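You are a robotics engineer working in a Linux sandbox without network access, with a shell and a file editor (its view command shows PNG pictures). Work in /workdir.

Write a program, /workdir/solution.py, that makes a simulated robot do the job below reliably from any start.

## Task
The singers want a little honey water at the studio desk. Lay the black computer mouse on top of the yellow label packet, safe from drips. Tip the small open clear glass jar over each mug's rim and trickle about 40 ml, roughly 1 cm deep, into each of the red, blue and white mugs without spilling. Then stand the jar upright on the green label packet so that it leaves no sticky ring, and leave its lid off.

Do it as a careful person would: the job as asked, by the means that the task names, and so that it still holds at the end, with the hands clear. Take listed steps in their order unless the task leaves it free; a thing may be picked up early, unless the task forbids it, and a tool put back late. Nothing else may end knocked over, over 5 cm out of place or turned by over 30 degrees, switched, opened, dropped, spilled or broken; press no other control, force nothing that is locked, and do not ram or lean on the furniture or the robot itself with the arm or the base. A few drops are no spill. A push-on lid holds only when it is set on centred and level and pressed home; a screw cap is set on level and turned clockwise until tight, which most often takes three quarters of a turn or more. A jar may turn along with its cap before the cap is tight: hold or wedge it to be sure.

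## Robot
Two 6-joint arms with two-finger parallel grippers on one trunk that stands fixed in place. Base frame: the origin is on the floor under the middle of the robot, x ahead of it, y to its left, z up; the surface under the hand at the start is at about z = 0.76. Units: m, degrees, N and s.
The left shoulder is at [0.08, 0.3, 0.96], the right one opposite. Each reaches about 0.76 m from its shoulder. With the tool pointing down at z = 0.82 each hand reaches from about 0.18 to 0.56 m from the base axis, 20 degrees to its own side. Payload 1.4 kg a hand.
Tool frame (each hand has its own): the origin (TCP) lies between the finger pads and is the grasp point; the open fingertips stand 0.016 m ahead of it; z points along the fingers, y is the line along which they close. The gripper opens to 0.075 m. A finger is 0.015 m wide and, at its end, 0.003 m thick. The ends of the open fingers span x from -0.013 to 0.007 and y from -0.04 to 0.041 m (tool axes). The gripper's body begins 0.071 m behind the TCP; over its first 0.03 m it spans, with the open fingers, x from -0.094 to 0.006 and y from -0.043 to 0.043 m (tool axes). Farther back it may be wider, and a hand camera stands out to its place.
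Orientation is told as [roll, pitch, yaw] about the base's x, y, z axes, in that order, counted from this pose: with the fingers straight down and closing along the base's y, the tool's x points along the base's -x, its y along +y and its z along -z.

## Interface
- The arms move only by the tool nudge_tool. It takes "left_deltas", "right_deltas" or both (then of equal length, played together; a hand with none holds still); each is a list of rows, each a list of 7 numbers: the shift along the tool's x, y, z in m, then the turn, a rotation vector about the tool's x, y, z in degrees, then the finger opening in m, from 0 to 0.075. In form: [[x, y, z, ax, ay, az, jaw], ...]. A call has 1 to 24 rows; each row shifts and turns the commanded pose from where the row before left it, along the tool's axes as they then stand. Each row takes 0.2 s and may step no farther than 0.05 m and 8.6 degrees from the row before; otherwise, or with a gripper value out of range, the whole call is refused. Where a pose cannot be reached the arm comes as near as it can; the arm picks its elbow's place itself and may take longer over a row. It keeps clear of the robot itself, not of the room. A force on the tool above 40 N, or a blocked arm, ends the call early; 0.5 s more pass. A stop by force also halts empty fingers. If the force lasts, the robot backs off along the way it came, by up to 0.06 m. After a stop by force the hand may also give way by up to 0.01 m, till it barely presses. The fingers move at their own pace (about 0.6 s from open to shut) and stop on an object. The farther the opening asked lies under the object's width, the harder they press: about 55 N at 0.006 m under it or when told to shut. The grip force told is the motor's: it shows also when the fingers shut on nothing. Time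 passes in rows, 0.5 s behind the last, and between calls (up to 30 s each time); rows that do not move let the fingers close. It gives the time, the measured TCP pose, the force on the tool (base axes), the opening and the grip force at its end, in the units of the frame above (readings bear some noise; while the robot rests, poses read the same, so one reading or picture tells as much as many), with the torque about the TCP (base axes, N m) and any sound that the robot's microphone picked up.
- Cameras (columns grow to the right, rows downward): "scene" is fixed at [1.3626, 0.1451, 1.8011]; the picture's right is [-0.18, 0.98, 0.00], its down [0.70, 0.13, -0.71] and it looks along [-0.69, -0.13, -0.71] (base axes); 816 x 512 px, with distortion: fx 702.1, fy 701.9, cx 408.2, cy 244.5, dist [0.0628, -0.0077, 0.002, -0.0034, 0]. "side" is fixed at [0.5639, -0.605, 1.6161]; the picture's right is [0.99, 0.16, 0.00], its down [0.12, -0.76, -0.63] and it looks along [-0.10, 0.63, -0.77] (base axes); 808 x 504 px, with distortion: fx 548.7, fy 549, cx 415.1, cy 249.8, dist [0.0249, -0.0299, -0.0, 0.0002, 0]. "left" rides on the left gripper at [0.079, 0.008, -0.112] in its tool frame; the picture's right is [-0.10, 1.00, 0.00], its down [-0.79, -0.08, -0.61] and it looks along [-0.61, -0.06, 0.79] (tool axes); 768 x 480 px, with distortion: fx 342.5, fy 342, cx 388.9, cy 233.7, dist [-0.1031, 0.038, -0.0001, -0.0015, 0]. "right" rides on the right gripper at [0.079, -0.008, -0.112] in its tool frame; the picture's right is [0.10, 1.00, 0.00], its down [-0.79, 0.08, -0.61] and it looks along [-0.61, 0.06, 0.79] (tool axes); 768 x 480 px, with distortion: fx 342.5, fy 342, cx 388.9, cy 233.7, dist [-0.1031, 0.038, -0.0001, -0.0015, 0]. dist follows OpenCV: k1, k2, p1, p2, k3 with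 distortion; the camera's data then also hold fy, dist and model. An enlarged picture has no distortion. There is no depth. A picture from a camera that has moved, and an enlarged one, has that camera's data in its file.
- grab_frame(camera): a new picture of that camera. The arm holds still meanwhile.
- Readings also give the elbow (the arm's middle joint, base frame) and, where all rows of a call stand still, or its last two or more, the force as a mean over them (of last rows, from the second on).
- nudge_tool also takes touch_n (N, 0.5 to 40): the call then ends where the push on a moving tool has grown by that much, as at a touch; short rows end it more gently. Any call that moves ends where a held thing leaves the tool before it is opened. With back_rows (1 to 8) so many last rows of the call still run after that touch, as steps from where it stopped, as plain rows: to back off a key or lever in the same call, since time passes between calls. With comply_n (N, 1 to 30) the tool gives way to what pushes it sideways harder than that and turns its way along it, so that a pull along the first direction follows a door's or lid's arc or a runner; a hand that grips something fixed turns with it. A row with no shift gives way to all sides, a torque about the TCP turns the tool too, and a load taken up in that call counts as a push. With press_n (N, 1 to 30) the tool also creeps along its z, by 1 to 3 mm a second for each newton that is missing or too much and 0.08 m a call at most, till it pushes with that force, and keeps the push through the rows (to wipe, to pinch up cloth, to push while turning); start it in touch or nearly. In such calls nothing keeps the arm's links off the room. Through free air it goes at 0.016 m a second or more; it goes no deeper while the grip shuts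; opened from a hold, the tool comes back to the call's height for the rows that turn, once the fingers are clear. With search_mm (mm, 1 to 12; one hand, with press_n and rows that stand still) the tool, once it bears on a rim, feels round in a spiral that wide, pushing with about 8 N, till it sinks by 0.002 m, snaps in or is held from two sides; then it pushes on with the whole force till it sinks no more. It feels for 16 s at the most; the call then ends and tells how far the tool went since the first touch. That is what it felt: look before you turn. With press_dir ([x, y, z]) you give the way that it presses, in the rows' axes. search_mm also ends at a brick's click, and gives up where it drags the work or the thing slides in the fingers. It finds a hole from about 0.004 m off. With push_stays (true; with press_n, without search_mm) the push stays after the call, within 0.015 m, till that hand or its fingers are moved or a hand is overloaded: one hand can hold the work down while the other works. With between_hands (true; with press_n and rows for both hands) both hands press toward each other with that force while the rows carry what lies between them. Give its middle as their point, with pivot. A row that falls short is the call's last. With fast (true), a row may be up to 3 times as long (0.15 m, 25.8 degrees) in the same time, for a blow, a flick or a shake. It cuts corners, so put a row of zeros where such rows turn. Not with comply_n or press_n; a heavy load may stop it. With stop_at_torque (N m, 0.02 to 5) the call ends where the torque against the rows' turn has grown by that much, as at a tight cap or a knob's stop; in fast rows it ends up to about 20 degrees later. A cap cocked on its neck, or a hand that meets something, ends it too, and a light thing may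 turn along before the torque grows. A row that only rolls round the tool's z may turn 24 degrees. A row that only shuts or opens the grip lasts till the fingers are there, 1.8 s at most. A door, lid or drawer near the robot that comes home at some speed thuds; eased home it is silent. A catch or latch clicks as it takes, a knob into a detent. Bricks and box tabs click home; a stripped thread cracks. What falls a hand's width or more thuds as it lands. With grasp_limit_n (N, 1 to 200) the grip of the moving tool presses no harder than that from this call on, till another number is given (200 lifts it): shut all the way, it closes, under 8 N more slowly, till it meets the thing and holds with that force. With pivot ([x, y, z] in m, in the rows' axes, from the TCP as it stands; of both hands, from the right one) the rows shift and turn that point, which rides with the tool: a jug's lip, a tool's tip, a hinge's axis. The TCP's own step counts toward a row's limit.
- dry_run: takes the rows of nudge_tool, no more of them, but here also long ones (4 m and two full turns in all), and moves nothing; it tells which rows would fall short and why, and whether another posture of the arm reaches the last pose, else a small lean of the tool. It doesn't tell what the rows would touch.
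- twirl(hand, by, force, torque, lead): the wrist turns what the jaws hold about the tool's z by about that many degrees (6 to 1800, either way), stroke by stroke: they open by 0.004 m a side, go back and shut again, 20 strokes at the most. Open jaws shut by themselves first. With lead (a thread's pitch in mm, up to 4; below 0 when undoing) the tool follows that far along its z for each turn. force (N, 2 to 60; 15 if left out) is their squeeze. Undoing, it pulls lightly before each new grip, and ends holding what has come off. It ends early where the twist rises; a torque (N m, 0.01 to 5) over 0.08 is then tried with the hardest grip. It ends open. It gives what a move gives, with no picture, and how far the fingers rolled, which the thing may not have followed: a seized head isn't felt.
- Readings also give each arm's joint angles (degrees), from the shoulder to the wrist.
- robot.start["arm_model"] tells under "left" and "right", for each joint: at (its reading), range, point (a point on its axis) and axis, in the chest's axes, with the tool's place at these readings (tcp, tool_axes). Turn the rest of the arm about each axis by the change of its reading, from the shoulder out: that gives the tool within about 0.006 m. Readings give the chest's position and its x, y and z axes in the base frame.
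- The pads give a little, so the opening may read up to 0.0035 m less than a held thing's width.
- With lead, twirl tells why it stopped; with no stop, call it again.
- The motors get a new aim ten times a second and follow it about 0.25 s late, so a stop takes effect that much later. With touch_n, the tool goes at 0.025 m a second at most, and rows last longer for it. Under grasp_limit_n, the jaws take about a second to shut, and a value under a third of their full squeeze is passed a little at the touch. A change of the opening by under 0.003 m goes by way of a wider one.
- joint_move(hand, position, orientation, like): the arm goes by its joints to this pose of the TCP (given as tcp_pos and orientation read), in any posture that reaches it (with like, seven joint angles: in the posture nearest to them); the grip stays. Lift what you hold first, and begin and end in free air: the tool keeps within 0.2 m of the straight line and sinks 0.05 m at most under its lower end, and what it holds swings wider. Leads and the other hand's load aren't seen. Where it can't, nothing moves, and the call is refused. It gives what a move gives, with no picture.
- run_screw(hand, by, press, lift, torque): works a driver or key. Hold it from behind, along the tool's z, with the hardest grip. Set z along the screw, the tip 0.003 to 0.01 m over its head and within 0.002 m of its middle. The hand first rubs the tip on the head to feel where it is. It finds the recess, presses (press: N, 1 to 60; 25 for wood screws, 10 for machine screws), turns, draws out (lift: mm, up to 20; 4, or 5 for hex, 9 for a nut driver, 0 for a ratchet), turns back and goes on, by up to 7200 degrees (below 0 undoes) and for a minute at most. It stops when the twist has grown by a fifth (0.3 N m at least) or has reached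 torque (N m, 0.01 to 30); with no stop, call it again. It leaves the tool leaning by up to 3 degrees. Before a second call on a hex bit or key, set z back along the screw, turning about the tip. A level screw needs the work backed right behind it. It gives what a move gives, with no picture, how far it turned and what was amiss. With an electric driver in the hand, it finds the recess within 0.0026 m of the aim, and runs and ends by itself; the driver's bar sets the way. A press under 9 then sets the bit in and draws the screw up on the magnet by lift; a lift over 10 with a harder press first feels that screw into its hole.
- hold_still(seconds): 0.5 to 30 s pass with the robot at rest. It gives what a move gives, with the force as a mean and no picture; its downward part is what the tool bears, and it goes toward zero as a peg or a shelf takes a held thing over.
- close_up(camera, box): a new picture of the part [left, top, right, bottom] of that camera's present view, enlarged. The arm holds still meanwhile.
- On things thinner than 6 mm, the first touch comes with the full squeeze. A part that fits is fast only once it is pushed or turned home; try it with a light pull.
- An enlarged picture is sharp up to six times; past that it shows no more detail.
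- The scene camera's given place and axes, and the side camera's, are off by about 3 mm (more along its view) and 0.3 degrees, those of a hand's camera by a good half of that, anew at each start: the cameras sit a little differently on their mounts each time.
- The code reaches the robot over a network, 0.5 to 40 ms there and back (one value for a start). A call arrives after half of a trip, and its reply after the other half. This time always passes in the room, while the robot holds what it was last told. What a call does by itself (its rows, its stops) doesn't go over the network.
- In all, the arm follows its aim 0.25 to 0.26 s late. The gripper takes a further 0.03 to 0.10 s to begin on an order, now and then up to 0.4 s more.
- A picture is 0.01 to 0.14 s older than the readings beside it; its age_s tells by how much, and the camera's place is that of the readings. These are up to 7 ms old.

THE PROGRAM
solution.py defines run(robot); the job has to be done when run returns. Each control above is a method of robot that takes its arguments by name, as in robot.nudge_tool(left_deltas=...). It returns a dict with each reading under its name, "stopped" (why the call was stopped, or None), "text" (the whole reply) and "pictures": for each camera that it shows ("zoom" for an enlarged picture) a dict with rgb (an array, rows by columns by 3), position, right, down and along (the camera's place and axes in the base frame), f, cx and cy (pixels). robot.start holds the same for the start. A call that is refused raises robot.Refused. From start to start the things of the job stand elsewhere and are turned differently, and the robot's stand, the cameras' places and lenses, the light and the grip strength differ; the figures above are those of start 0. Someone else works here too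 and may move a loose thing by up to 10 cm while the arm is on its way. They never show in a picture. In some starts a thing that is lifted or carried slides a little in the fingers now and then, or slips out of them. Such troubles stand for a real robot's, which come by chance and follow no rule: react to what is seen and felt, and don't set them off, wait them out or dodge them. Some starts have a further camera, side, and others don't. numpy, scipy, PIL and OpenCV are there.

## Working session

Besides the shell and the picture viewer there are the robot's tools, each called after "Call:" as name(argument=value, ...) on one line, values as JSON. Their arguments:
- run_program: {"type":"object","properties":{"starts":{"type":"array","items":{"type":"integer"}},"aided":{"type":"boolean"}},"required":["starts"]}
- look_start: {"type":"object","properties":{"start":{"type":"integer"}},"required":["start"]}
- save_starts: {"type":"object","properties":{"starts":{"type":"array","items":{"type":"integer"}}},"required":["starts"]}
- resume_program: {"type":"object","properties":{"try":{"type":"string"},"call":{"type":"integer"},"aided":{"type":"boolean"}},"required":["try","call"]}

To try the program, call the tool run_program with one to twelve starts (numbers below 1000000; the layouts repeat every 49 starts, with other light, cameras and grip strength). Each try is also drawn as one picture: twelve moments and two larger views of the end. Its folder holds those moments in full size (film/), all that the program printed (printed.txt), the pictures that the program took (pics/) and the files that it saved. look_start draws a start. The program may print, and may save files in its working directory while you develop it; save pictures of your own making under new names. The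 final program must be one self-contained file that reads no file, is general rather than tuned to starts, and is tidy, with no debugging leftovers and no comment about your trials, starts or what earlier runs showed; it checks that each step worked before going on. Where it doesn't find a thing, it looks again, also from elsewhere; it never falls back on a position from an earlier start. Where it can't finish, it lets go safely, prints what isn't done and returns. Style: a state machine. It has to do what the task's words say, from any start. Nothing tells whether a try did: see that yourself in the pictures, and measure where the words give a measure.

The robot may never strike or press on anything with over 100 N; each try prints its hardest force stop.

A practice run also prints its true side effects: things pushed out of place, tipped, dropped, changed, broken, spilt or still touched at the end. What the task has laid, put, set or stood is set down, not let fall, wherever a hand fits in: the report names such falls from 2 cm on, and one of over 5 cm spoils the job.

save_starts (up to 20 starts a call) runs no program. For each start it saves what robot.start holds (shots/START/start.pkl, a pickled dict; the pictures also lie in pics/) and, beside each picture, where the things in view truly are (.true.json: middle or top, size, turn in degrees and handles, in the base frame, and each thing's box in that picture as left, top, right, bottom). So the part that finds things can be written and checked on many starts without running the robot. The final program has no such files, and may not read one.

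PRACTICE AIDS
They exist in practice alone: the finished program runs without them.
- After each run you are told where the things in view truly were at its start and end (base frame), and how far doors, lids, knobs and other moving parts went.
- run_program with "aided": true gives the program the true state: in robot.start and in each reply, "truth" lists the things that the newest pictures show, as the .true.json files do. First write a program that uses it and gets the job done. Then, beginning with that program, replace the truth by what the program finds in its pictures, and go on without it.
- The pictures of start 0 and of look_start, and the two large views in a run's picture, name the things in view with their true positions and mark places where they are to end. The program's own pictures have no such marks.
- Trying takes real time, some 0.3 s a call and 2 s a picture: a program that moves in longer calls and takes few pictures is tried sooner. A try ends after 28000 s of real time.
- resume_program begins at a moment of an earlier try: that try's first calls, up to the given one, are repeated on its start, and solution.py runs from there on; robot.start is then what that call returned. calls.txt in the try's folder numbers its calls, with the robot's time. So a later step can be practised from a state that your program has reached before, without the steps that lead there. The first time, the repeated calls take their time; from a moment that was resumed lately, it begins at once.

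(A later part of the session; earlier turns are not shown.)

```bash
cd /workdir && cat src/b_shapes.py src/c_view.py
```

```text
# ----------------------------------------------------------------------------------------------
# The things. Each has its origin in the middle of its underside. An outline is a pair of arrays:
# the points at which an eye sees edges, and the directions of those edges.
# ----------------------------------------------------------------------------------------------

def join(*outlines):
    return tuple(np.vstack(part) for part in zip(*outlines))


def line(start, end, spacing=0.004):
    start, end = np.array(start, float), np.array(end, float)
    count = max(1, round(np.linalg.norm(end - start) / spacing))
    share = (np.arange(count)[:, None] + 0.5) / count
    return start + (end - start) * share, np.tile(unit(end - start), (count, 1))


def arc(radius, height, middle=0.0, half_angle=np.pi, spacing=0.004):
    count = max(2, round(2 * half_angle * radius / spacing))
    angle = middle + half_angle * ((2 * np.arange(count) + 1) / count - 1)
    cos, sin, zero = np.cos(angle), np.sin(angle), np.zeros(count)
    return np.stack([radius * cos, radius * sin, zero + height], 1), np.stack([-sin, cos, zero], 1)


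def bearing(vector):
    return np.arctan2(vector[..., 1], vector[..., 0])


def flanks(eye, lower, upper):
    """Both side edges of a cone between two rings, each given as (radius, height)."""
    (r0, z0), (r1, z1) = lower, upper
    radius_at_eye = r0 + (r1 - r0) * (eye[2] - z0) / (z1 - z0)
    half_angle = np.arccos(np.clip(radius_at_eye / max(np.hypot(*eye[:2]), 1e-6), -1, 1))
    return join(*[line([r0 * np.cos(a), r0 * np.sin(a), z0], [r1 * np.cos(a), r1 * np.sin(a), z1])
                  for a in (bearing(eye) - half_angle, bearing(eye) + half_angle)])


def tube_edge(eye, outline, radius):
    """One edge of a round tube that runs along an outline; the radius's sign picks the side."""
    points, tangents = outline
    return points + radius * unit(np.cross(tangents, eye - points)), tangents


def prism_distance(aside, height, bottom, top):
    """Distance from an upright prism, given the distance from its ground plan."""
    above = np.maximum(height - top, bottom - height)
    return np.hypot(np.maximum(aside, 0), np.maximum(above, 0)) + np.minimum(np.maximum(aside, above), 0)


def box_distance(points, low, high):
    outside = np.maximum(points - np.asarray(high), np.asarray(low) - points)
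    return np.linalg.norm(np.maximum(outside, 0), axis=-1) + np.minimum(outside.max(axis=-1), 0)


class Mug:
    radius, height, extent = 0.039, 0.095, 0.08
    turns, least_tint, tint_weight = [0.0], 0.3, 0.3
    handle = [(0.046, 0, 0.0785), (0.053, 0, 0.0805), (0.061, 0, 0.077), (0.068, 0, 0.068), (0.0715, 0, 0.057),
              (0.071, 0, 0.046), (0.066, 0, 0.035), (0.059, 0, 0.025), (0.05, 0, 0.019), (0.044, 0, 0.017)]

    def outline(self, eye):
        near = bearing(eye)
        return join(flanks(eye, (self.radius, 0.008), (self.radius, 0.088)),
                    arc(self.radius, 0.003, near, 1.3),
                    tube_edge(eye, arc(0.038, 0.0935, near + np.pi, 1.7), 0.0016),
                    tube_edge(eye, arc(0.038, 0.0935, near, 1.5), -0.0016))

    def handle_outline(self, eye):
        core = join(*[line(a, b) for a, b in zip(self.handle, self.handle[1:])])
        return join(tube_edge(eye, core, 0.0055), tube_edge(eye, core, -0.0055))

    def skin(self, eye):
        """Points of the mouth, through which every mug shows its white inside."""
        return np.vstack([arc(radius, self.height, spacing=0.012)[0] for radius in (0.014, 0.03)])

    def glaze(self, eye):
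        """Points of the outside: the rim's bead, and the wall."""
        wall = [arc(self.radius, z, bearing(eye), 1.1, 0.012)[0] for z in np.linspace(0.012, 0.088, 6)]
        return np.vstack([arc(0.0396, 0.0935, bearing(eye), 1.4, 0.003)[0], *wall])

    def distance(self, points):
        body = prism_distance(np.hypot(points[..., 0], points[..., 1]) - 0.04, points[..., 2], 0, self.height)
        loop = np.hypot(points[..., 0] - 0.044, np.maximum(np.abs(points[..., 2] - 0.052) - 0.004, 0)) - 0.033
        return np.minimum(body, prism_distance(loop, points[..., 1], -0.007, 0.007))


class Packet:
    half, height, extent = np.array([0.055, 0.035]), 0.02, 0.066
    turns, least_tint, tint_weight = np.arange(0, 360, 6) * DEG, 0.15, 0.5

    def outline(self, eye):
        corners = self.half * [(1, 1), (-1, 1), (-1, -1), (1, -1)]
        facing = [eye[0] > self.half[0], eye[1] > self.half[1], -eye[0] > self.half[0], -eye[1] > self.half[1]]
        parts = [line([-0.052, y, self.height], [0.052, y, self.height]) for y in (-0.0203, 0.0067)]
        for k in range(4):
            parts.append(line([*corners[k - 1], self.height], [*corners[k], self.height], 0.008 if facing[k] else 0.004))
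            if facing[k]:
                parts.append(line([*corners[k - 1], 0], [*corners[k], 0], 0.008))
            if facing[k] != facing[k - 3]:
                parts.append(line([*corners[k], 0], [*corners[k], self.height]))
        return join(*parts)

    def skin(self, eye):
        return np.vstack([line([-0.053, y, self.height], [0.053, y, self.height], 0.009)[0]
                          for y in (-0.031, -0.025, 0.031)])

    def distance(self, points):
        return box_distance(points, [*-self.half, 0], [*self.half, self.height])


class Mouse:
    width, height, extent = 0.065, 0.035, 0.05
    turns, least_tint, tint_weight = np.arange(0, 180, 12) * DEG, 0.6, 0.3
    rings = [(0.0327, 0.0484, 0.001), (0.0314, 0.0469, 0.015), (0.0231, 0.0351, 0.027), (0.01, 0.0166, 0.033)]

    def __init__(self):
        circle = arc(1.0, 0, spacing=0.13)[0][:, :2]
        plan = np.sign(circle) * np.abs(circle) ** 0.85
        self.vertices = np.vstack([np.c_[plan * (a, b), np.full(len(plan), z)] for a, b, z in self.rings])
        self.balls = np.c_[self.vertices[::3], np.zeros(len(self.vertices[::3]))]

    def outline(self, eye):
        across = unit(np.cross(eye, [0.1, 0.2, 1]))
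        rays = self.vertices - eye
        flat = rays @ np.stack([across, np.cross(unit(eye), across)], 1) / (rays @ unit(eye))[:, None]
        hull = cv2.convexHull(np.float32(1000 * flat), returnPoints=False).ravel()
        loop = np.r_[hull, hull[0]]
        way = np.r_[0, np.cumsum(np.linalg.norm(np.diff(flat[loop], axis=0), axis=1))]
        marks = np.stack([np.interp(np.linspace(0, way[-1], 73), way, axis) for axis in self.vertices[loop].T], 1)
        return (marks[1:] + marks[:-1]) / 2, unit(np.diff(marks, axis=0))

    def skin(self, eye):
        rim = self.outline(eye)[0][::4]
        return np.vstack([rim.mean(0) + share * (rim - rim.mean(0)) for share in (0.55, 0.85)])

    def distance(self, points):
        aside = np.hypot(points[..., 0], np.maximum(np.abs(points[..., 1]) - 0.016, 0)) - 0.033
        slope = 0.75 * aside + 0.66 * (points[..., 2] - 0.018)
        return np.maximum(prism_distance(aside, points[..., 2], 0, self.height), slope)


class Jar:
    radius, height, extent = 0.035, 0.096, 0.036
    width, lip_radius = 0.07, 0.026
    turns, least_tint, tint_weight = [0.0], 0.0, 0.1
    inside = [(0.0323, 0.005), (0.0323, 0.065), (0.0245, 0.08), (0.0245, 0.096)]
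    full_level = 0.0545

    def __init__(self):
        rings = [(0.035, 0.002), (0.035, 0.024), (0.035, 0.046), (0.035, 0.066), (0.029, 0.082), (0.028, 0.095)]
        points = np.vstack([arc(radius, z, spacing=0.018)[0] for radius, z in rings])
        self.balls = np.c_[points, np.zeros(len(points))]

    def outline(self, eye):
        near = bearing(eye)
        return join(flanks(eye, (self.radius, 0.007), (self.radius, 0.063)),
                    flanks(eye, (0.0342, 0.067), (0.028, 0.079)),
                    flanks(eye, (0.027, 0.083), (0.0272, 0.095)),
                    arc(0.034, 0.0035, near, 1.3),
                    tube_edge(eye, arc(0.0255, 0.0945, near + np.pi, 1.6), 0.0013),
                    arc(0.0255, 0.0955, near, 1.3),
                    arc(0.0283, 0.0812, near, 1.5))

    def skin(self, eye):
        return np.vstack([arc(self.radius, z, bearing(eye), 1.1, 0.015)[0] for z in (0.015, 0.03, 0.045, 0.06)])

    def distance(self, points):
        radius = np.hypot(points[..., 0], points[..., 1])
        return np.minimum(prism_distance(radius - self.radius, points[..., 2], 0, 0.072),
                          prism_distance(radius - 0.029, points[..., 2], 0, self.height))


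class Gripper:
    """The hand in the tool frame. A finger's y is counted outward from its pad."""
    pad_edge = np.array([(0.0052, 0, 0.0144), (-0.0038, 0, 0.0145), (-0.0192, 0, -0.0027), (-0.0342, 0, -0.0272)])
    back_edge = np.array([(0.0043, 0.0038, 0.0177), (0.0043, 0.0081, -0.007), (0.0043, 0.0111, -0.0152),
                          (0.0043, 0.0252, -0.0481)])
    ribs = [[(0.006, 0.002, 0.016), (0.006, 0.008, -0.009), (0.006, 0.026, -0.05), (0.006, 0.026, -0.072)],
            [(-0.005, 0.002, 0.016), (-0.02, 0.003, -0.003), (-0.05, 0.013, -0.045), (-0.09, 0.026, -0.06)],
            [(0.006, 0, 0.004), (0.006, 0, -0.06)], [(-0.02, 0.026, -0.064), (-0.09, 0.026, -0.072)]]
    body = [*[(x, y, -0.075, 0.014) for x in (-0.082, -0.056, -0.03, -0.006) for y in (-0.034, -0.011, 0.011, 0.034)],
            (-0.044, 0, -0.105, 0.034), (-0.044, 0, -0.135, 0.034), (-0.044, 0, -0.166, 0.036),
            (0.0, 0, -0.128, 0.012), (0.022, 0, -0.128, 0.012), (0.044, 0, -0.128, 0.012),
            (0.064, 0, -0.126, 0.014), (0.086, -0.008, -0.121, 0.021), (0.086, 0.008, -0.121, 0.021)]

    @staticmethod
    def both_sides(points, opening):
        return [(np.asarray(points) + [0, opening / 2, 0]) * [1, side, 1] for side in (-1, 1)]

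    def outline(self, opening):
        edges = self.both_sides(self.pad_edge, opening) + self.both_sides(self.back_edge, opening)
        return join(*[line(a, b, 0.003) for edge in edges for a, b in zip(edge, edge[1:])])

    def pieces(self, opening):
        """Convex pieces that together block the hand camera's view."""
        root = [(-0.07, 0, -0.07), (0.006, 0, -0.07), (0.006, 0.028, -0.068), (-0.09, 0.028, -0.08)]
        plate = np.stack(grid([-0.09, 0.006], [-0.05, 0.05], [-0.12, -0.062]), 1)
        return [*self.both_sides([*self.pad_edge[:3], *self.back_edge[:2]], opening),
                *self.both_sides([*self.pad_edge[2:], *self.back_edge[1:], *root], opening), plate]

    def balls(self, opening):
        """Balls (x, y, z, radius) that stand for the hand when clearances are worked out."""
        finger = [np.linspace(a, b, 1 + int(np.linalg.norm(np.subtract(a, b)) / 0.02), endpoint=False)
                  for rib in self.ribs for a, b in zip(rib, rib[1:] + rib[-1:])]
        points = np.vstack(self.both_sides(np.vstack(finger), opening))
        return np.vstack([np.c_[points, np.zeros(len(points))], self.body])


MUG, PACKET, MOUSE, JAR, GRIPPER = Mug(), Packet(), Mouse(), Jar(), Gripper()
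MUGS = ["red mug", "blue mug", "white mug"]
SHAPES = {"red mug": MUG, "blue mug": MUG, "green packet": PACKET, "yellow packet": PACKET,
          "white mug": MUG, "mouse": MOUSE, "jar": JAR}
SKINS = {**dict.fromkeys(MUGS, "white"), "green packet": "green", "yellow packet": "yellow",
         "mouse": "black", "jar": "wood"}


# ----------------------------------------------------------------------------------------------
# Pictures
# ----------------------------------------------------------------------------------------------

def camera_pose(picture):
    pose = shift(*picture["position"])
    axes = np.stack([picture["right"], picture["down"], picture["along"]], 1)
    pose[:3, :3] = Rotation.from_matrix(axes).as_matrix()
    return pose


def sample(image, pixels):
    """Interpolated values of an image at pixels given as rows by columns by (u, v)."""
    pixels = np.ascontiguousarray(pixels, np.float32)
    return cv2.remap(image, pixels, None, cv2.INTER_LINEAR, borderMode=cv2.BORDER_REPLICATE)


def ramp(value, low, high):
    return np.clip((value - low) / (high - low), 0, 1)


# Colours by log(red / green), log(green / blue) and log(green).
TINTS = {
    "red": lambda a, b, light: ramp(a, 0.35, 0.6),
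    "blue": lambda a, b, light: ramp(-b, 0.12, 0.3),
    "green": lambda a, b, light: ramp(-a, 0.12, 0.3) * ramp(b, 0.1, 0.22),
    "yellow": lambda a, b, light: ramp(b, 0.45, 0.7) * ramp(-a, -0.45, -0.3),
    "white": lambda a, b, light: ramp(-abs(b), -0.22, -0.1) * ramp(-abs(a), -0.35, -0.2) * ramp(light, 3.2, 3.6),
    "black": lambda a, b, light: ramp(-abs(b), -0.22, -0.1) * ramp(-abs(a), -0.25, -0.12) * ramp(-light, -4.8, -4.4),
    "wood": lambda a, b, light: ramp(b, 0.1, 0.2) * ramp(a, 0.03, 0.09) * ramp(-a, -0.5, -0.35),
}


class View:
    """One picture with its lens. Points are given in the camera's frame."""

    def __init__(self, camera, picture):
        self.camera = camera
        self.rgb = np.asarray(picture["rgb"], np.float32)
        self.size = np.array(self.rgb.shape[1::-1])
        self.focal = np.array([picture["f"], picture.get("fy", picture["f"])])
        self.centre = np.array([picture["cx"], picture["cy"]]) - 0.5
        self.distortion = picture.get("dist", np.zeros(5))
        self.blurred, self.grains, self.tints = {}, {}, {}

    def project(self, points):
        k1, k2, p1, p2, k3 = self.distortion
        depth = np.maximum(points[..., 2], 1e-3)
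        x, y = np.clip(points[..., 0] / depth, -9, 9), np.clip(points[..., 1] / depth, -9, 9)
        r2 = np.minimum(x * x + y * y, 2.5)
        gain = 1 + r2 * (k1 + r2 * (k2 + r2 * k3))
        u = x * gain + 2 * p1 * x * y + p2 * (r2 + 2 * x * x)
        v = y * gain + 2 * p2 * x * y + p1 * (r2 + 2 * y * y)
        return np.stack([u, v], -1) * self.focal + self.centre

    def covers(self, pixels, margin=3):
        return np.all((pixels > margin) & (pixels < self.size - 1 - margin), axis=-1)

    def trace(self, points, tangents):
        """Pixels of outline points, and the outline's normals there."""
        pixels = self.project(points)
        along = unit(self.project(points + 1e-4 * tangents) - pixels)
        return pixels, along[..., ::-1] * [1, -1]

    def tones(self, blur):
        """The blurred picture on a logarithmic scale, where contrast doesn't depend on the light."""
        if blur not in self.blurred:
            self.blurred[blur] = np.log(cv2.GaussianBlur(self.rgb, (0, 0), blur) + 12)
        return self.blurred[blur]

    def edges(self, pixels, normals, reach):
        """Offsets and strengths (0 to 1) of the edges within reach along each normal."""
        blur = 0.7 if reach < 10 else 1.4
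        offsets = np.arange(-reach - 2 * blur, reach + 2.1 * blur, blur)
        line = pixels[:, None] + offsets[:, None] * normals[:, None]
        along = blur * (normals[:, ::-1] * [-1, 1])[:, None]
        strips = [sample(self.tones(blur), line + k * along) for k in (-1.5, 0, 1.5)]
        strip = np.mean(strips, axis=0)
        slope = np.linalg.norm(strip[:, 2:] - strip[:, :-2], axis=2)
        askew = np.linalg.norm(strips[2] - strips[0], axis=2)[:, 2:-2] / 1.5
        before, here, after = slope[:, :-2], slope[:, 1:-1], slope[:, 2:]
        peak = (here > before) & (here >= after) & (here > 0.04) & (askew < 0.5 * here)
        vertex = np.clip(0.5 * (after - before) / np.maximum(2 * here - before - after, 1e-6), -1, 1)
        return offsets[2:-2] + blur * vertex, peak * here ** 2 / (here ** 2 + 0.2 ** 2)

    def grain(self, blur):
        """How clearly edges run at each pixel, as a vector at twice the angle of their normal."""
        if blur not in self.grains:
            tones = self.tones(0.7 if blur < 3 else 1.4)
            du, dv = (cv2.Scharr(tones, cv2.CV_32F, *order) / 16 for order in ((1, 0), (0, 1)))
            uu, vv, uv = (du * du).sum(2), (dv * dv).sum(2), (du * dv).sum(2)
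            grain = np.dstack([uu - vv, 2 * uv]) / (uu + vv + 0.15 ** 2)[..., None]
            self.grains[blur] = cv2.GaussianBlur(grain, (0, 0), blur / 2)
        return self.grains[blur]

    def tint(self, colour):
        """How well each pixel has the named colour, from 0 to 1."""
        if colour not in self.tints:
            red, green, blue = cv2.split(self.tones(0.7))
            self.tints[colour] = np.float32(TINTS[colour](red - green, green - blue, green))
        return self.tints[colour]

    def match_outline(self, pixels, normals, blur):
        """For each row of pixels, how well the picture's edges follow it, from -1 to 1."""
        doubled = np.stack([normals[:, 0] ** 2 - normals[:, 1] ** 2, 2 * normals[:, 0] * normals[:, 1]], 1)
        return (np.einsum("hpc,pc->hp", sample(self.grain(blur), pixels), doubled) * self.covers(pixels)).mean(1)

    def match_colour(self, pixels, colour):
        return (sample(self.tint(colour), pixels) * self.covers(pixels)).mean(1)
```

```bash
cd /workdir && cat src/d_world.py
```

```text
# ----------------------------------------------------------------------------------------------
# The estimate: one Kalman filter holds the things' places and the errors of cameras and arms.
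# ----------------------------------------------------------------------------------------------

def read_pose(reply, hand):
    pose = shift(*reply[hand + "_tcp_pos"])
    pose[:3, :3] = Rotation.from_euler("xyz", reply[hand + "_orientation"], degrees=True).as_matrix()
    return pose @ spin(Y, np.pi)


class Belief:
    """A normal distribution over named groups of six numbers."""

    def __init__(self, keys):
        self.slots = {key: slice(6 * k, 6 * k + 6) for k, key in enumerate(keys)}
        self.mean = np.zeros(6 * len(keys))
        self.cov = np.zeros((len(self.mean),) * 2)

    def __getitem__(self, key):
        return self.mean[self.slots[key]]

    def loosen(self, key, spread, keep=1.0):
        """Keep a share of what is known of a group, and add new doubt."""
        slot = self.slots[key]
        share = np.ones(len(self.mean))
        share[slot] = keep
        self.mean = self.mean * share
        self.cov = self.cov * np.outer(share, share)
        self.cov[slot, slot] += np.diag(np.square(spread))

    def slopes(self, pose_of, keys):
        """How a pose shifts and turns, about the base's origin, with each of the numbers."""
        undo, slopes = inverse(pose_of()), np.zeros((6, len(self.mean)))
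        for index in np.r_[tuple(self.slots[key] for key in keys)]:
            self.mean[index] += 1e-6
            change = pose_of() @ undo
            self.mean[index] -= 1e-6
            slopes[:, index] = change[[0, 1, 2, 2, 0, 1], [3, 3, 3, 1, 2, 0]] / 1e-6
        return slopes


# An outline as it should show in a view. slopes: the thing's move against the camera for each
# number of the belief; flow: the pixels' move for each part of that; noise: the model's own error.
Sighting = namedtuple("Sighting", "name pixels normals skin flow slopes noise scale share")


class World:
    def __init__(self, start):
        self.cameras = list(start["pictures"])
        self.fixed = [camera for camera in self.cameras if camera not in HANDS]
        self.lenses = {camera: View(camera, picture) for camera, picture in start["pictures"].items()}
        self.chains = {hand: Chain(start["arm_model"][hand], np.array(start["chest position"])) for hand in HANDS}
        self.belief = Belief([*SHAPES, *[("mount", camera) for camera in self.cameras],
                              *[(error, hand) for hand in HANDS for error in ARM_ERRORS]])
        self.mounts, self.joints, self.openings = {}, {}, {}
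        self.anchors, self.holders = {}, {}
        for camera, picture in start["pictures"].items():
            self.mounts[camera] = camera_pose(picture)
            if camera in HANDS:
                self.mounts[camera] = inverse(read_pose(start, camera)) @ self.mounts[camera]
            self.belief.loosen(("mount", camera), HAND_MOUNT_ERROR if camera in HANDS else FIXED_MOUNT_ERROR)
        for hand in HANDS:
            for error, spread in ARM_ERRORS.items():
                self.belief.loosen((error, hand), spread)
        self.take_readings(start)

    def take_readings(self, reply):
        for hand in HANDS:
            joints = self.chains[hand].solve(read_pose(reply, hand))[0]
            keep = np.exp(-np.linalg.norm(joints - self.joints.get(hand, joints)) / PLAY_TRAVEL)
            self.belief.loosen(("play", hand), ARM_ERRORS["play"] * np.sqrt(1 - keep ** 2), keep)
            self.joints[hand], self.openings[hand] = joints, reply[hand + "_opening"]

    # Where everything is believed to be.

    def joint_errors(self, hand, joints):
        return self.belief["offset", hand] + self.belief["play", hand]

    def tool(self, hand):
        return self.chains[hand].tool(self.joints[hand] + self.joint_errors(hand, self.joints[hand]))

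    def eye(self, camera):
        mount = self.mounts[camera] @ from_step(self.belief["mount", camera])
        return self.tool(camera) @ mount if camera in HANDS else mount

    def pose(self, name):
        if name in HANDS:
            return self.tool(name)
        pose = self.anchors[name] @ from_step(self.belief[name])
        return self.tool(self.holders[name]) @ pose if self.holders[name] else pose

    def put(self, name, pose, spread, holder=None):
        """Start afresh with a thing's pose; with a holder, it rides in that hand from now on."""
        self.anchors[name] = inverse(self.tool(holder)) @ pose if holder else pose
        self.holders[name] = holder
        self.belief.loosen(name, spread, keep=0)

    def forget(self, name):
        self.anchors.pop(name, None)

    # What a camera should see.

    def hidden(self, view, points, own=None):
        """Which points (base frame) the view misses: out of the picture, or behind a thing or an arm."""
        eye = self.eye(view.camera)
        local = carry(inverse(eye), points)
        pixels = view.project(local)
        hidden = ~view.covers(pixels) | (local[:, 2] < 0.03)
        if own in HANDS:
            return hidden
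        lengths = np.linalg.norm(local, axis=1)[:, None]
        rays = unit(eye[:3, 3] - points)
        probes = points[:, None] + rays[:, None] * np.minimum(np.arange(0.002, 0.3, 0.008), lengths)[..., None]
        for name in self.anchors:
            if name != own:
                hidden |= SHAPES[name].distance(carry(inverse(self.pose(name)), probes)).min(1) < 0.002
        for hand in HANDS:
            if hand == view.camera:
                mask = np.zeros(view.rgb.shape[:2], np.uint8)
                for piece in GRIPPER.pieces(self.openings[hand]):
                    hull = cv2.convexHull(np.int32(view.project(carry(inverse(eye) @ self.tool(hand), piece))))
                    cv2.fillConvexPoly(mask, hull, 1)
                    cv2.polylines(mask, [hull], True, 1, round(view.focal[0] / 35))
                hidden |= sample(mask, pixels[None])[0] > 0
            else:
                centres, radii = self.arm_balls(hand, self.tool(hand), self.openings[hand])
                offsets = centres - points[:, None]
                along = np.clip(np.einsum("pbc,pc->pb", offsets, rays), 0, lengths)
                hidden |= (np.linalg.norm(offsets - along[..., None] * rays[:, None], axis=2) < radii + 0.01).any(1)
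        return hidden

    def arm_balls(self, hand, tools, opening):
        """Centres and radii of balls that fill the hand and the arm's links at these tool poses."""
        chain, balls = self.chains[hand], GRIPPER.balls(opening)
        frames = chain.frames(chain.solve(tools)[0])
        centres = [carry(tools, balls[:, :3])] + [carry(f, link[:, :3]) for f, link in zip(frames, LINK_BALLS)]
        return np.concatenate(centres, axis=-2), np.vstack([balls, *LINK_BALLS])[:, 3]

    def sightings(self, view, names):
        def arm_keys(hand):
            return [(error, hand) for error in ARM_ERRORS if hand in HANDS]

        camera, found = view.camera, []
        eye = self.eye(camera)
        undo = inverse(eye)
        eye_slopes = self.belief.slopes(lambda: self.eye(camera), [("mount", camera), *arm_keys(camera)])
        for name in names:
            pose = self.pose(name)
            seen_from = (inverse(pose) @ eye)[:3, 3]
            if name in HANDS:
                (points, tangents), keys, exactness = GRIPPER.outline(self.openings[name]), arm_keys(name), 0.5
                skin = points
            else:
                (points, tangents), skin = SHAPES[name].outline(seen_from), SHAPES[name].skin(seen_from)
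                keys, exactness = [name, *arm_keys(self.holders[name])], 2.0 if name == "mouse" else 1.0
            shown = ~self.hidden(view, carry(pose, points), name)
            if shown.sum() < 16 or shown.mean() < 0.2:
                continue
            points, tangents = carry(pose, points[shown]), tangents[shown] @ (undo @ pose)[:3, :3].T
            pixels, normals = view.trace(carry(undo, points), tangents)
            middle = points.mean(0)
            moves = [*np.eye(3), *[np.cross(axis, points - middle) for axis in np.eye(3)]]
            flow = np.stack([view.project(carry(undo, points + 1e-5 * m)) - pixels for m in moves], -1) / 1e-5
            slopes = self.belief.slopes(lambda: self.pose(name), keys) - eye_slopes
            slopes[:3] += np.cross(slopes[3:].T, middle).T
            ray = middle - eye[:3, 3]
            scale = view.focal[0] / np.linalg.norm(ray)
            noise = np.diag([0.0003 ** 2 + (0.3 / scale) ** 2] * 3 + [(0.5 * DEG) ** 2] * 3)
            noise[:3, :3] += np.outer(ray, ray) * (0.008 + 0.3 / (0.08 * scale)) ** 2
            found.append(Sighting(name, pixels, normals, view.project(carry(undo @ pose, skin)), flow, slopes,
                                  noise * exactness ** 2, scale, shown.mean()))
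        return found

    def doubt(self, sighting):
        """How the middle of a sighting moves with the belief, and its covariance in pixels."""
        slopes = sighting.flow.mean(0) @ sighting.slopes
        return slopes, slopes @ self.belief.cov @ slopes.T + np.eye(2) * max(1.0, 0.001 * sighting.scale) ** 2

    # Fitting the belief to a picture.

    def snap(self, view, name):
        """Pull the belief to the best match of one outline within its range of doubt."""
        for sighting in self.sightings(view, [name]):
            slopes, doubt = self.doubt(sighting)
            blur = int(np.clip(round(0.002 * sighting.scale), 1, 6))
            shifts = np.stack(grid(*[np.arange(-r, r, max(0.7 * blur, r / 35))
                                     for r in 3.5 * np.sqrt(np.diag(doubt))]), 1)
            oddness = np.einsum("hi,ij,hj->h", shifts, np.linalg.inv(doubt), shifts)
            score = (view.match_outline(sighting.pixels + shifts[:, None], sighting.normals, blur)
                     + 0.15 * view.match_colour(sighting.skin + shifts[:, None], SKINS[name]) - 0.004 * oddness)
            gain = self.belief.cov @ slopes.T @ np.linalg.inv(doubt)
            if score.max() > 0.25:
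                self.belief.mean = self.belief.mean + gain @ shifts[np.argmax(score)]
                self.belief.cov = self.belief.cov - gain @ doubt @ gain.T

    def refine(self, view, names, mean, cov, reaches=(0.006, 0.003, 0.0015)):
        """Update the prior (mean, cov) by the edges near the outlines; gives each outline's share of hits."""
        belief, support = self.belief, {}
        belief.cov = cov
        for reach in reaches:
            seen = self.sightings(view, names)
            if not seen:
                belief.mean, belief.cov = mean, cov
                return {}
            slopes = np.vstack([s.slopes for s in seen])
            doubt = slopes @ cov @ slopes.T + block_diag(*[s.noise for s in seen])
            firmness, expected = np.linalg.inv(doubt), slopes @ (mean - belief.mean)
            edges = [view.edges(s.pixels, s.normals, max(4.0, 1.5 * reach * s.scale)) for s in seen]
            flows = [np.einsum("pc,pcm->pm", s.normals, s.flow) for s in seen]
            moves = np.zeros(len(slopes))
            for width in np.geomspace(0.6 * reach, 0.3 * reach, 6):
                weights, pulls = [], []
                for s, (offsets, strengths), flow, move in zip(seen, edges, flows, moves.reshape(-1, 6)):
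                    sigma = max(0.8, width * s.scale)
                    chances = strengths * np.exp(-0.5 * ((offsets - (flow @ move)[:, None]) / sigma) ** 2)
                    total = chances.sum(1)
                    weight = 1 / ((total + 0.2) * (2 * max(0.8, 0.0005 * s.scale)) ** 2)
                    weights.append(flow.T @ (flow * (weight * total)[:, None]))
                    pulls.append(flow.T @ (weight * (chances * offsets).sum(1)))
                    support[s.name] = float(np.mean(total > 0.04))
                information = block_diag(*weights)
                moves = np.linalg.solve(firmness + information, firmness @ expected + np.concatenate(pulls))
            belief.mean = mean + cov @ slopes.T @ firmness @ (moves - expected)
        learnt = cov @ slopes.T @ np.linalg.solve(np.eye(len(doubt)) + information @ doubt, information) @ slopes @ cov
        belief.cov = cov - (learnt + learnt.T) / 2
        self.surprise = float((moves - expected) @ firmness @ (moves - expected))
        return {s.name: support[s.name] for s in seen}

    def observe(self, view, names=None):
        """Learn from a picture. Tells for each thing that should show in it how well it does (0 to 1)."""
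        belief = self.belief
        seen = sorted(self.sightings(view, names or list(self.anchors)),
                      key=lambda s: (s.name in ("jar", "mouse")) * 0.4 - s.share)
        names = [s.name for s in seen]
        vague = any(np.sqrt(np.trace(self.doubt(s)[1])) > 0.009 * s.scale for s in seen)
        mean, cov, trials = belief.mean.copy(), belief.cov.copy(), []
        for first in range(min(len(names), 4 if vague else 1)):
            belief.mean, belief.cov = mean.copy(), cov
            for name in names[first:] + names[:first]:
                self.snap(view, name)
            support = self.refine(view, names, mean, cov)
            trials.append((sum(support.values()), support, belief.mean))
            if min(support.values(), default=0) > SEEN:
                break
        if not trials:
            return {}
        _, support, belief.mean = max(trials, key=lambda trial: trial[0])
        support.update(self.refine(view, [name for name in support if support[name] > SEEN], mean, cov, (0.003, 0.0015)))
        return support

    # Searching the desk.

    def search(self, view, shape, colour, level=DESK_Z, count=4):
        """The best places for a shape on the desk, as (score, pose), wherever the view shows it."""
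        undo = inverse(self.eye(view.camera))

        def pixels_at(spots, points):
            return view.project(np.float32(carry(undo, spots))[:, None] + np.float32(points @ undo[:3, :3].T))

        spots = np.stack(grid(np.arange(0.05, 0.92, 0.004), np.arange(-0.68, 0.72, 0.004), [level]), 1)
        spots = spots[(np.hypot(spots[:, 0], spots[:, 1]) > 0.22) & (np.hypot(spots[:, 0], spots[:, 1]) < 0.94)]
        spots = spots[view.covers(pixels_at(spots, np.array([[0, 0, shape.height / 2]]))[:, 0])]
        tiles = np.floor(spots[:, :2] / 0.06) @ [1000, 1]
        found = []
        for tile in np.unique(tiles):
            here = spots[tiles == tile]
            tinted = view.match_colour(pixels_at(here, arc(0.025, 0.9 * shape.height, spacing=0.012)[0]), colour)
            on_desk = view.match_colour(pixels_at(here, arc(0.085, 0, spacing=0.035)[0]), "wood")
            here = here[(on_desk > 0.15) & (tinted >= shape.least_tint)]
            if len(here) == 0:
                continue
            middle = shift(*here.mean(0))
            blur = int(np.clip(round(0.003 * view.focal[0] / (undo @ middle)[2, 3]), 2, 6))
            for turn in spin(Z, shape.turns):
                local = undo @ middle @ turn
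                eye = inverse(local)[:3, 3]
                points, tangents = shape.outline(eye)
                normals = view.trace(carry(local, points), tangents @ local[:3, :3].T)[1]
                score = (view.match_outline(pixels_at(here, carry(turn, points)), normals, blur)
                         + shape.tint_weight * view.match_colour(pixels_at(here, carry(turn, shape.skin(eye))), colour))
                found.append((score.max() / (1 + shape.tint_weight), shift(*here[np.argmax(score)]) @ turn))
        best = []
        for score, pose in sorted(found, key=lambda hit: -hit[0]):
            if len(best) < count and all(np.linalg.norm((pose - other)[:3, 3]) > 0.04 for _, other in best):
                best.append((score, pose))
        return best
```

```bash
cd /workdir && cat dev/lib.py dev/util.py dev/rec.py dev/e3.py dev/t2.py dev/t3.py dev/montage.py; ls runs out
```

```text
import sys,os,time
os.environ['OPENBLAS_NUM_THREADS']='1'
sys.path.insert(0,'/workdir/dev')
from util import *; from montage import montage
for _f in sorted(glob.glob('/workdir/src/*.py')): exec(compile(open(_f).read(),_f,'exec'))
np.set_printoptions(precision=2,suppress=True,linewidth=190)
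def tpose(tr,n):
    t=tr[n.split()[0]]; return shift(*t['xy'],t['foot_top_z'][0])@spin(Z,t['yaw']*DEG)
def overlay(w,v,sup=None):
    im=gam(v.rgb)
    for s in w.sightings(v,list(w.anchors)+[h for h in HANDS if h==v.camera]):
        dots(im,s.pixels,(0,255,0) if not sup or sup.get(s.name,1)>SEEN else (0,0,255),1.2)
        if sup and s.name in sup: cv2.putText(im,'%.2f'%sup[s.name],tuple(int(x) for x in s.pixels.mean(0)),0,.6,(255,0,255),2)
    return im
import pickle,cv2,numpy as np,glob,json
def load(run):
    L=pickle.load(open(glob.glob(f'/workdir/runs/{run}/log.pkl')[0],'rb'))
    return L
def dec(p):
    p=dict(p); p['rgb']=cv2.imdecode(p['jpg'],1)[...,::-1].copy(); return p
def pic(L,i): return dec(list(L[i][2]['pictures'].values())[0])
def gam(rgb,g=.6): return np.ascontiguousarray((255*(rgb[...,::-1]/255.)**g).astype(np.uint8))
def poly(im,uv,col=(0,255,0),closed=True):
    uv=np.asarray(uv); 
    if np.all(np.isfinite(uv)) and np.abs(uv).max()<1e5: cv2.polylines(im,[np.round(uv*16).astype(np.int32)],closed,col,1,cv2.LINE_AA,4)
def dots(im,uv,col=(0,255,0),r=1):
    for u in uv:
        if np.all(np.isfinite(u)) and np.abs(u).max()<1e4: cv2.circle(im,(int(round(u[0]*16)),int(round(u[1]*16))),int(r*16),col,-1,cv2.LINE_AA,4)
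def truth(s):
    T={}
    for f in sorted(glob.glob(f'/workdir/shots/{s}/pics/*.true.json'),key=lambda f:'scene' not in f):
        for t in json.load(open(f))['things']:
            if 'size' in t: T.setdefault((t['name'],tuple(t['centre'])),t)
    return named(list(T.values()))
def named(T):
    g=lambda n:[t for t in T if t['name']==n]
    o={'mouse':g('computer mouse')[0],'jar':g('honey jar')[0]}
    o.update(zip(['yellow','green'],g('label packet'))); o.update(zip(['red','blue','white'],g('mug')))
    if g('lid'): o['lid']=g('lid')[0]
    for k,t in o.items():
        c=np.array(t['centre'][:2]); a=np.radians(t['yaw'])
        if k in('red','blue','white'): c=c-0.019*np.array([np.cos(a),np.sin(a)])
        t['xy']=c
    return o
import pickle,time
class Rec:
    def __init__(s,robot):
        s._r=robot; s.start=robot.start; s.Refused=robot.Refused; s.log=[('start',{},s._strip(robot.start))]
    def _strip(s,r):
        r=dict(r)
        r['pictures']={c:{**{k:v for k,v in p.items() if k!='rgb'},'jpg':cv2.imencode('.jpg',p['rgb'][...,::-1],[1,97,cv2.IMWRITE_JPEG_SAMPLING_FACTOR,cv2.IMWRITE_JPEG_SAMPLING_FACTOR_444])[1]} for c,p in (r.get('pictures') or {}).items()}
        return r
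    def __getattr__(s,n):
        f=getattr(s._r,n)
        def g(**k):
            t=time.time(); r=f(**k); q=s._strip(r); q['wall']=time.time()-t; s.log.append((n,k,q)); return r
        return g
    def save(s): pickle.dump(s.log,open('log.pkl','wb'))
def run(robot):
    robot=Rec(robot)
    try: main(robot)
    finally: robot.save(); print(' '*3000)
def rd(r,h):
    T=shift(*r[h+'_tcp_pos']); T[:3,:3]=Rotation.from_euler('xyz',r[h+'_orientation'],degrees=True).as_matrix()@np.diag([-1.,1,-1]); return T
class A:
    def __init__(s,robot,h):
        s.r=robot; s.h=h; s.c=Chain(robot.start['arm_model'][h],np.array(robot.start['chest position'])); s.cmd=rd(robot.start,h); s.jaw=.075
    def play(s,poses,**k):
        rows=[]
        for T in poses:
            d=to_step(inverse(s.cmd)@T); s.cmd=T; rows.append([*map(float,d[:3]),*map(float,d[3:]/DEG),s.jaw])
        for i in range(0,len(rows),24): r=s.r.nudge_tool(**{s.h+'_deltas':rows[i:i+24]},**k)
        T=rd(r,s.h); s.r.log[-1][2]['cmd']=s.cmd
        print(s.h,r['time'],np.round((T-s.cmd)[:3,3]*1000,1),'dq',np.round((s.c.solve(T)[0]-s.c.solve(s.cmd)[0])/DEG,1),'q',np.round(s.c.solve(s.cmd)[0]/DEG),r[s.h+'_ft_force'],r['stopped'])
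        return r
    def go(s,T):
        q0,q1=s.c.solve(s.cmd)[0],s.c.solve(T)[0]
        n=int(max(np.abs(q1-q0).sum()/(10*DEG),np.linalg.norm(to_step(inverse(s.cmd)@T)[3:])/(6*DEG),np.abs(q1-q0)[:3].max()/(3.5*DEG)))+1
        return s.play(s.c.tool(q0+(q1-q0)*np.linspace(0,1,n+1)[1:,None]))
def hz(robot,h,P,half):
    c=robot.grab_frame(camera=h)['pictures'][h]
    u,v=project(c,np.array(P))[0]; s=half*c['f']/((np.array(P)-c['position'])@c['along'])
    H,W=c['rgb'].shape[:2]
    box=[int(max(0,u-s)),int(max(0,v-s)),int(min(W,u+s)),int(min(H,v+s))]
    try: return robot.close_up(camera=h,box=box)
    except robot.Refused as e: print('refused',e)
def main(robot):
    T=robot.start['truth']; rng=np.random.default_rng(int(T[0]['centre'][0]*1000))
    get=lambda n:[t for t in T if t['name']==n]
    arms={h:A(robot,h) for h in('left','right')}
    park={}
    for h,a in arms.items():
        a.play(between(a.cmd,shift(z=.07)@a.cmd))
        sg=1 if h=='left' else -1
        park[h]=shift(*a.c.foot)@spin(Z,sg*45*DEG)@shift(.33,0,.06)@pointing(0,60*DEG); a.go(park[h])
    for cam in('scene','side'):
        robot.grab_frame(camera=cam)
        for n in('honey jar','computer mouse','label packet','mug'):
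            for t in get(n): zoom(robot,cam,t['centre'],.08)
    mouse=np.array(get('computer mouse')[0]['centre'])
    for h,a in arms.items():
        poses=[]
        while len(poses)<22:
            p=np.array([rng.uniform(.3,.68),rng.uniform(-.3,.3),rng.uniform(.93,1.04)])
            hd=np.arctan2(*(p-a.c.foot)[1::-1])
            P=shift(*p)@spin(Z,hd+rng.uniform(-.6,.6))@spin(X,rng.choice([0,0,1])*rng.uniform(-1.5,1.5))@pointing(0,rng.uniform(25,90)*DEG)@spin(Z,rng.choice([0,1])*rng.uniform(-1.5,1.5))
            q,sp=a.c.solve(P)
            if sp<.01 or np.any(q<a.c.limits[:,0]+8*DEG) or np.any(q>a.c.limits[:,1]-8*DEG): continue
            if carry(P,np.array([[.1,0,-.12],[0,.06,-.07],[0,-.06,-.07],[-.09,.06,-.07],[-.09,-.06,-.07],[-.13,0,-.17]]))[:,2].min()<.92: continue
            d=unit(carry(inverse(P),np.array([t['centre'] for t in T[:7]]))-[.079,0,-.112])
            al=d@[-.61,0,.79]; u=d[:,1]/al; v=d@[-.79,0,-.61]/al
            if np.sum((al>0)&(abs(u)<.95)&(v>-.55)&(v<.05))<3: continue
            poses.append((q,P))
        q=a.c.solve(a.cmd)[0]
        while poses:
            i=int(np.argmin([np.abs(x[0]-q).sum() for x in poses])); q,P=poses.pop(i)
            a.go(P); robot.grab_frame(camera=h)
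        if h=='left':
            for hd in(0,-25):
                P=shift(*mouse[:2],.835)@spin(Z,hd*DEG)@shift(-.08)@pointing(0,40*DEG)
                a.go(shift(z=.13)@P); a.play(between(a.cmd,P)); hz(robot,h,mouse,.055); a.play(between(a.cmd,shift(z=.13)@P))
        a.go(park[h])
from lib import *
bad=[]; R={}
for s in sorted(map(int,os.listdir('shots')))[int(sys.argv[1])::2]:
    st=pickle.load(open(f'shots/{s}/start.pkl','rb')); tr=truth(s); w=World(st)
    for n in SHAPES: w.put(n,tpose(tr,n),[1e-3]*6)
    for cam in('scene','side'):
        v=w.lenses[cam]; sh={x.name:x.share for x in w.sightings(v,list(SHAPES))}
        for names in (MUGS,['green packet'],['yellow packet'],['mouse'],['jar']):
            t=time.time(); c=w.search(v,SHAPES[names[0]],SKINS[names[0]],count=8); t=time.time()-t
            for n in names:
                d=[np.linalg.norm((p-w.pose(n))[:2,3]) for _,p in c]; k=int(np.argmin(d)) if d else 0
                ok=d and d[k]<.035
                R.setdefault(n,[]).append((t,c[k][0] if ok else 0,c[len(names)][0] if len(c)>len(names) else 0,d[k]*1000 if ok else 0))
                if not ok or k>=len(names): print(s,cam,n,'share %.2f'%sh.get(n,0),'rank',k if ok else None,'px/mm %.2f'%(v.focal[0]/np.linalg.norm((w.eye(cam)-w.pose(n))[:3,3])/1000),np.array([x[0] for x in c[:5]]))
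for n,a in R.items(): print(n,*np.percentile(a,[10,50,90],axis=0).T)
from lib import *
run=sys.argv[1]; L=load(run); st=dict(L[0][2]); st['pictures']={c:dec(p) for c,p in st['pictures'].items()}
w=World(st); tr=named(st['truth'])
for n in SHAPES: w.put(n,tpose(tr,n),[5e-4,5e-4,2e-4,1e-3,1e-3,.006])
ims=[]; D=[]
for i,(n,k,r) in enumerate(L[1:],1):
    if 'left_tcp_pos' in r: w.take_readings(r)
    if n in('grab_frame','close_up'):
        v=View(k['camera'],pic(L,i)); t=time.time(); sup=w.observe(v); t=time.time()-t
        h=v.camera
        if h in HANDS:
            su=w.surprise; f=w.refine(v,[h],w.belief.mean.copy(),w.belief.cov)
            e=w.joint_errors(h,w.joints[h]); S=w.belief.slopes(lambda:w.tool(h),[(x,h) for x in ARM_ERRORS]); S[:3]+=np.cross(S[3:].T,w.tool(h)[:3,3]).T; C=S@w.belief.cov@S.T
            T=w.chains[h].tool(w.joints[h]); d=np.r_[(w.tool(h)-T)[:3,3],to_step(w.tool(h)@inverse(T))[3:]]
            u=np.array([1000]*3+[1/DEG]*3)
            print(i,h[0],'%.1fs'%t,''.join(str(min(9,int(x*10))) for x in sup.values()).ljust(7),'%3.0f'%su,'dq',np.round(e/DEG,1),'d',np.round(d*u,1),'sd',np.round(np.sqrt(np.diag(C))*u,1)[[0,2,4]])
            D.append((h,w.joints[h].copy(),d,C,sup,i))
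            ims.append(overlay(w,v,sup))
for c in w.cameras: print(c,w.belief['mount',c]*u)
pickle.dump((D,w.chains['left'].__dict__,w.chains['right'].__dict__),open(f'out/cal_{run}.pkl','wb'))
montage(ims[::6][:9],f'out/{run}.png',3,640)
import sys,cv2,numpy as np
def montage(files,out,cols=3,w=640,labels=None):
    ims=[]
    for i,f in enumerate(files):
        im=cv2.imread(f) if isinstance(f,str) else f
        if im is None: im=np.zeros((400,640,3),np.uint8)
        h=int(round(w*0.625))
        s=min(w/im.shape[1],h/im.shape[0])
        r=cv2.resize(im,None,fx=s,fy=s,interpolation=cv2.INTER_AREA if s<1 else cv2.INTER_CUBIC)[:h,:w]
        c=np.zeros((h,w,3),np.uint8); c[:r.shape[0],:r.shape[1]]=r
        t=labels[i] if labels else (f[-30:] if isinstance(f,str) else str(i))
        cv2.putText(c,str(t),(4,16),0,0.5,(0,255,255),1)
        ims.append(c)
    while len(ims)%cols: ims.append(np.zeros_like(ims[0]))
    cv2.imwrite(out,np.vstack([np.hstack(ims[i:i+cols]) for i in range(0,len(ims),cols)]))
if __name__=='__main__':
    montage(sys.argv[4:],sys.argv[1],int(sys.argv[2]),int(sys.argv[3]))
out:
005_start20.png
005_start8.png
a.txt
b.txt
cal_005_start20.pkl
cal_005_start8.pkl
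m1.png
m2.png

runs:
003_start5
004_start1
004_start14
004_start18
005_start20
005_start8
```

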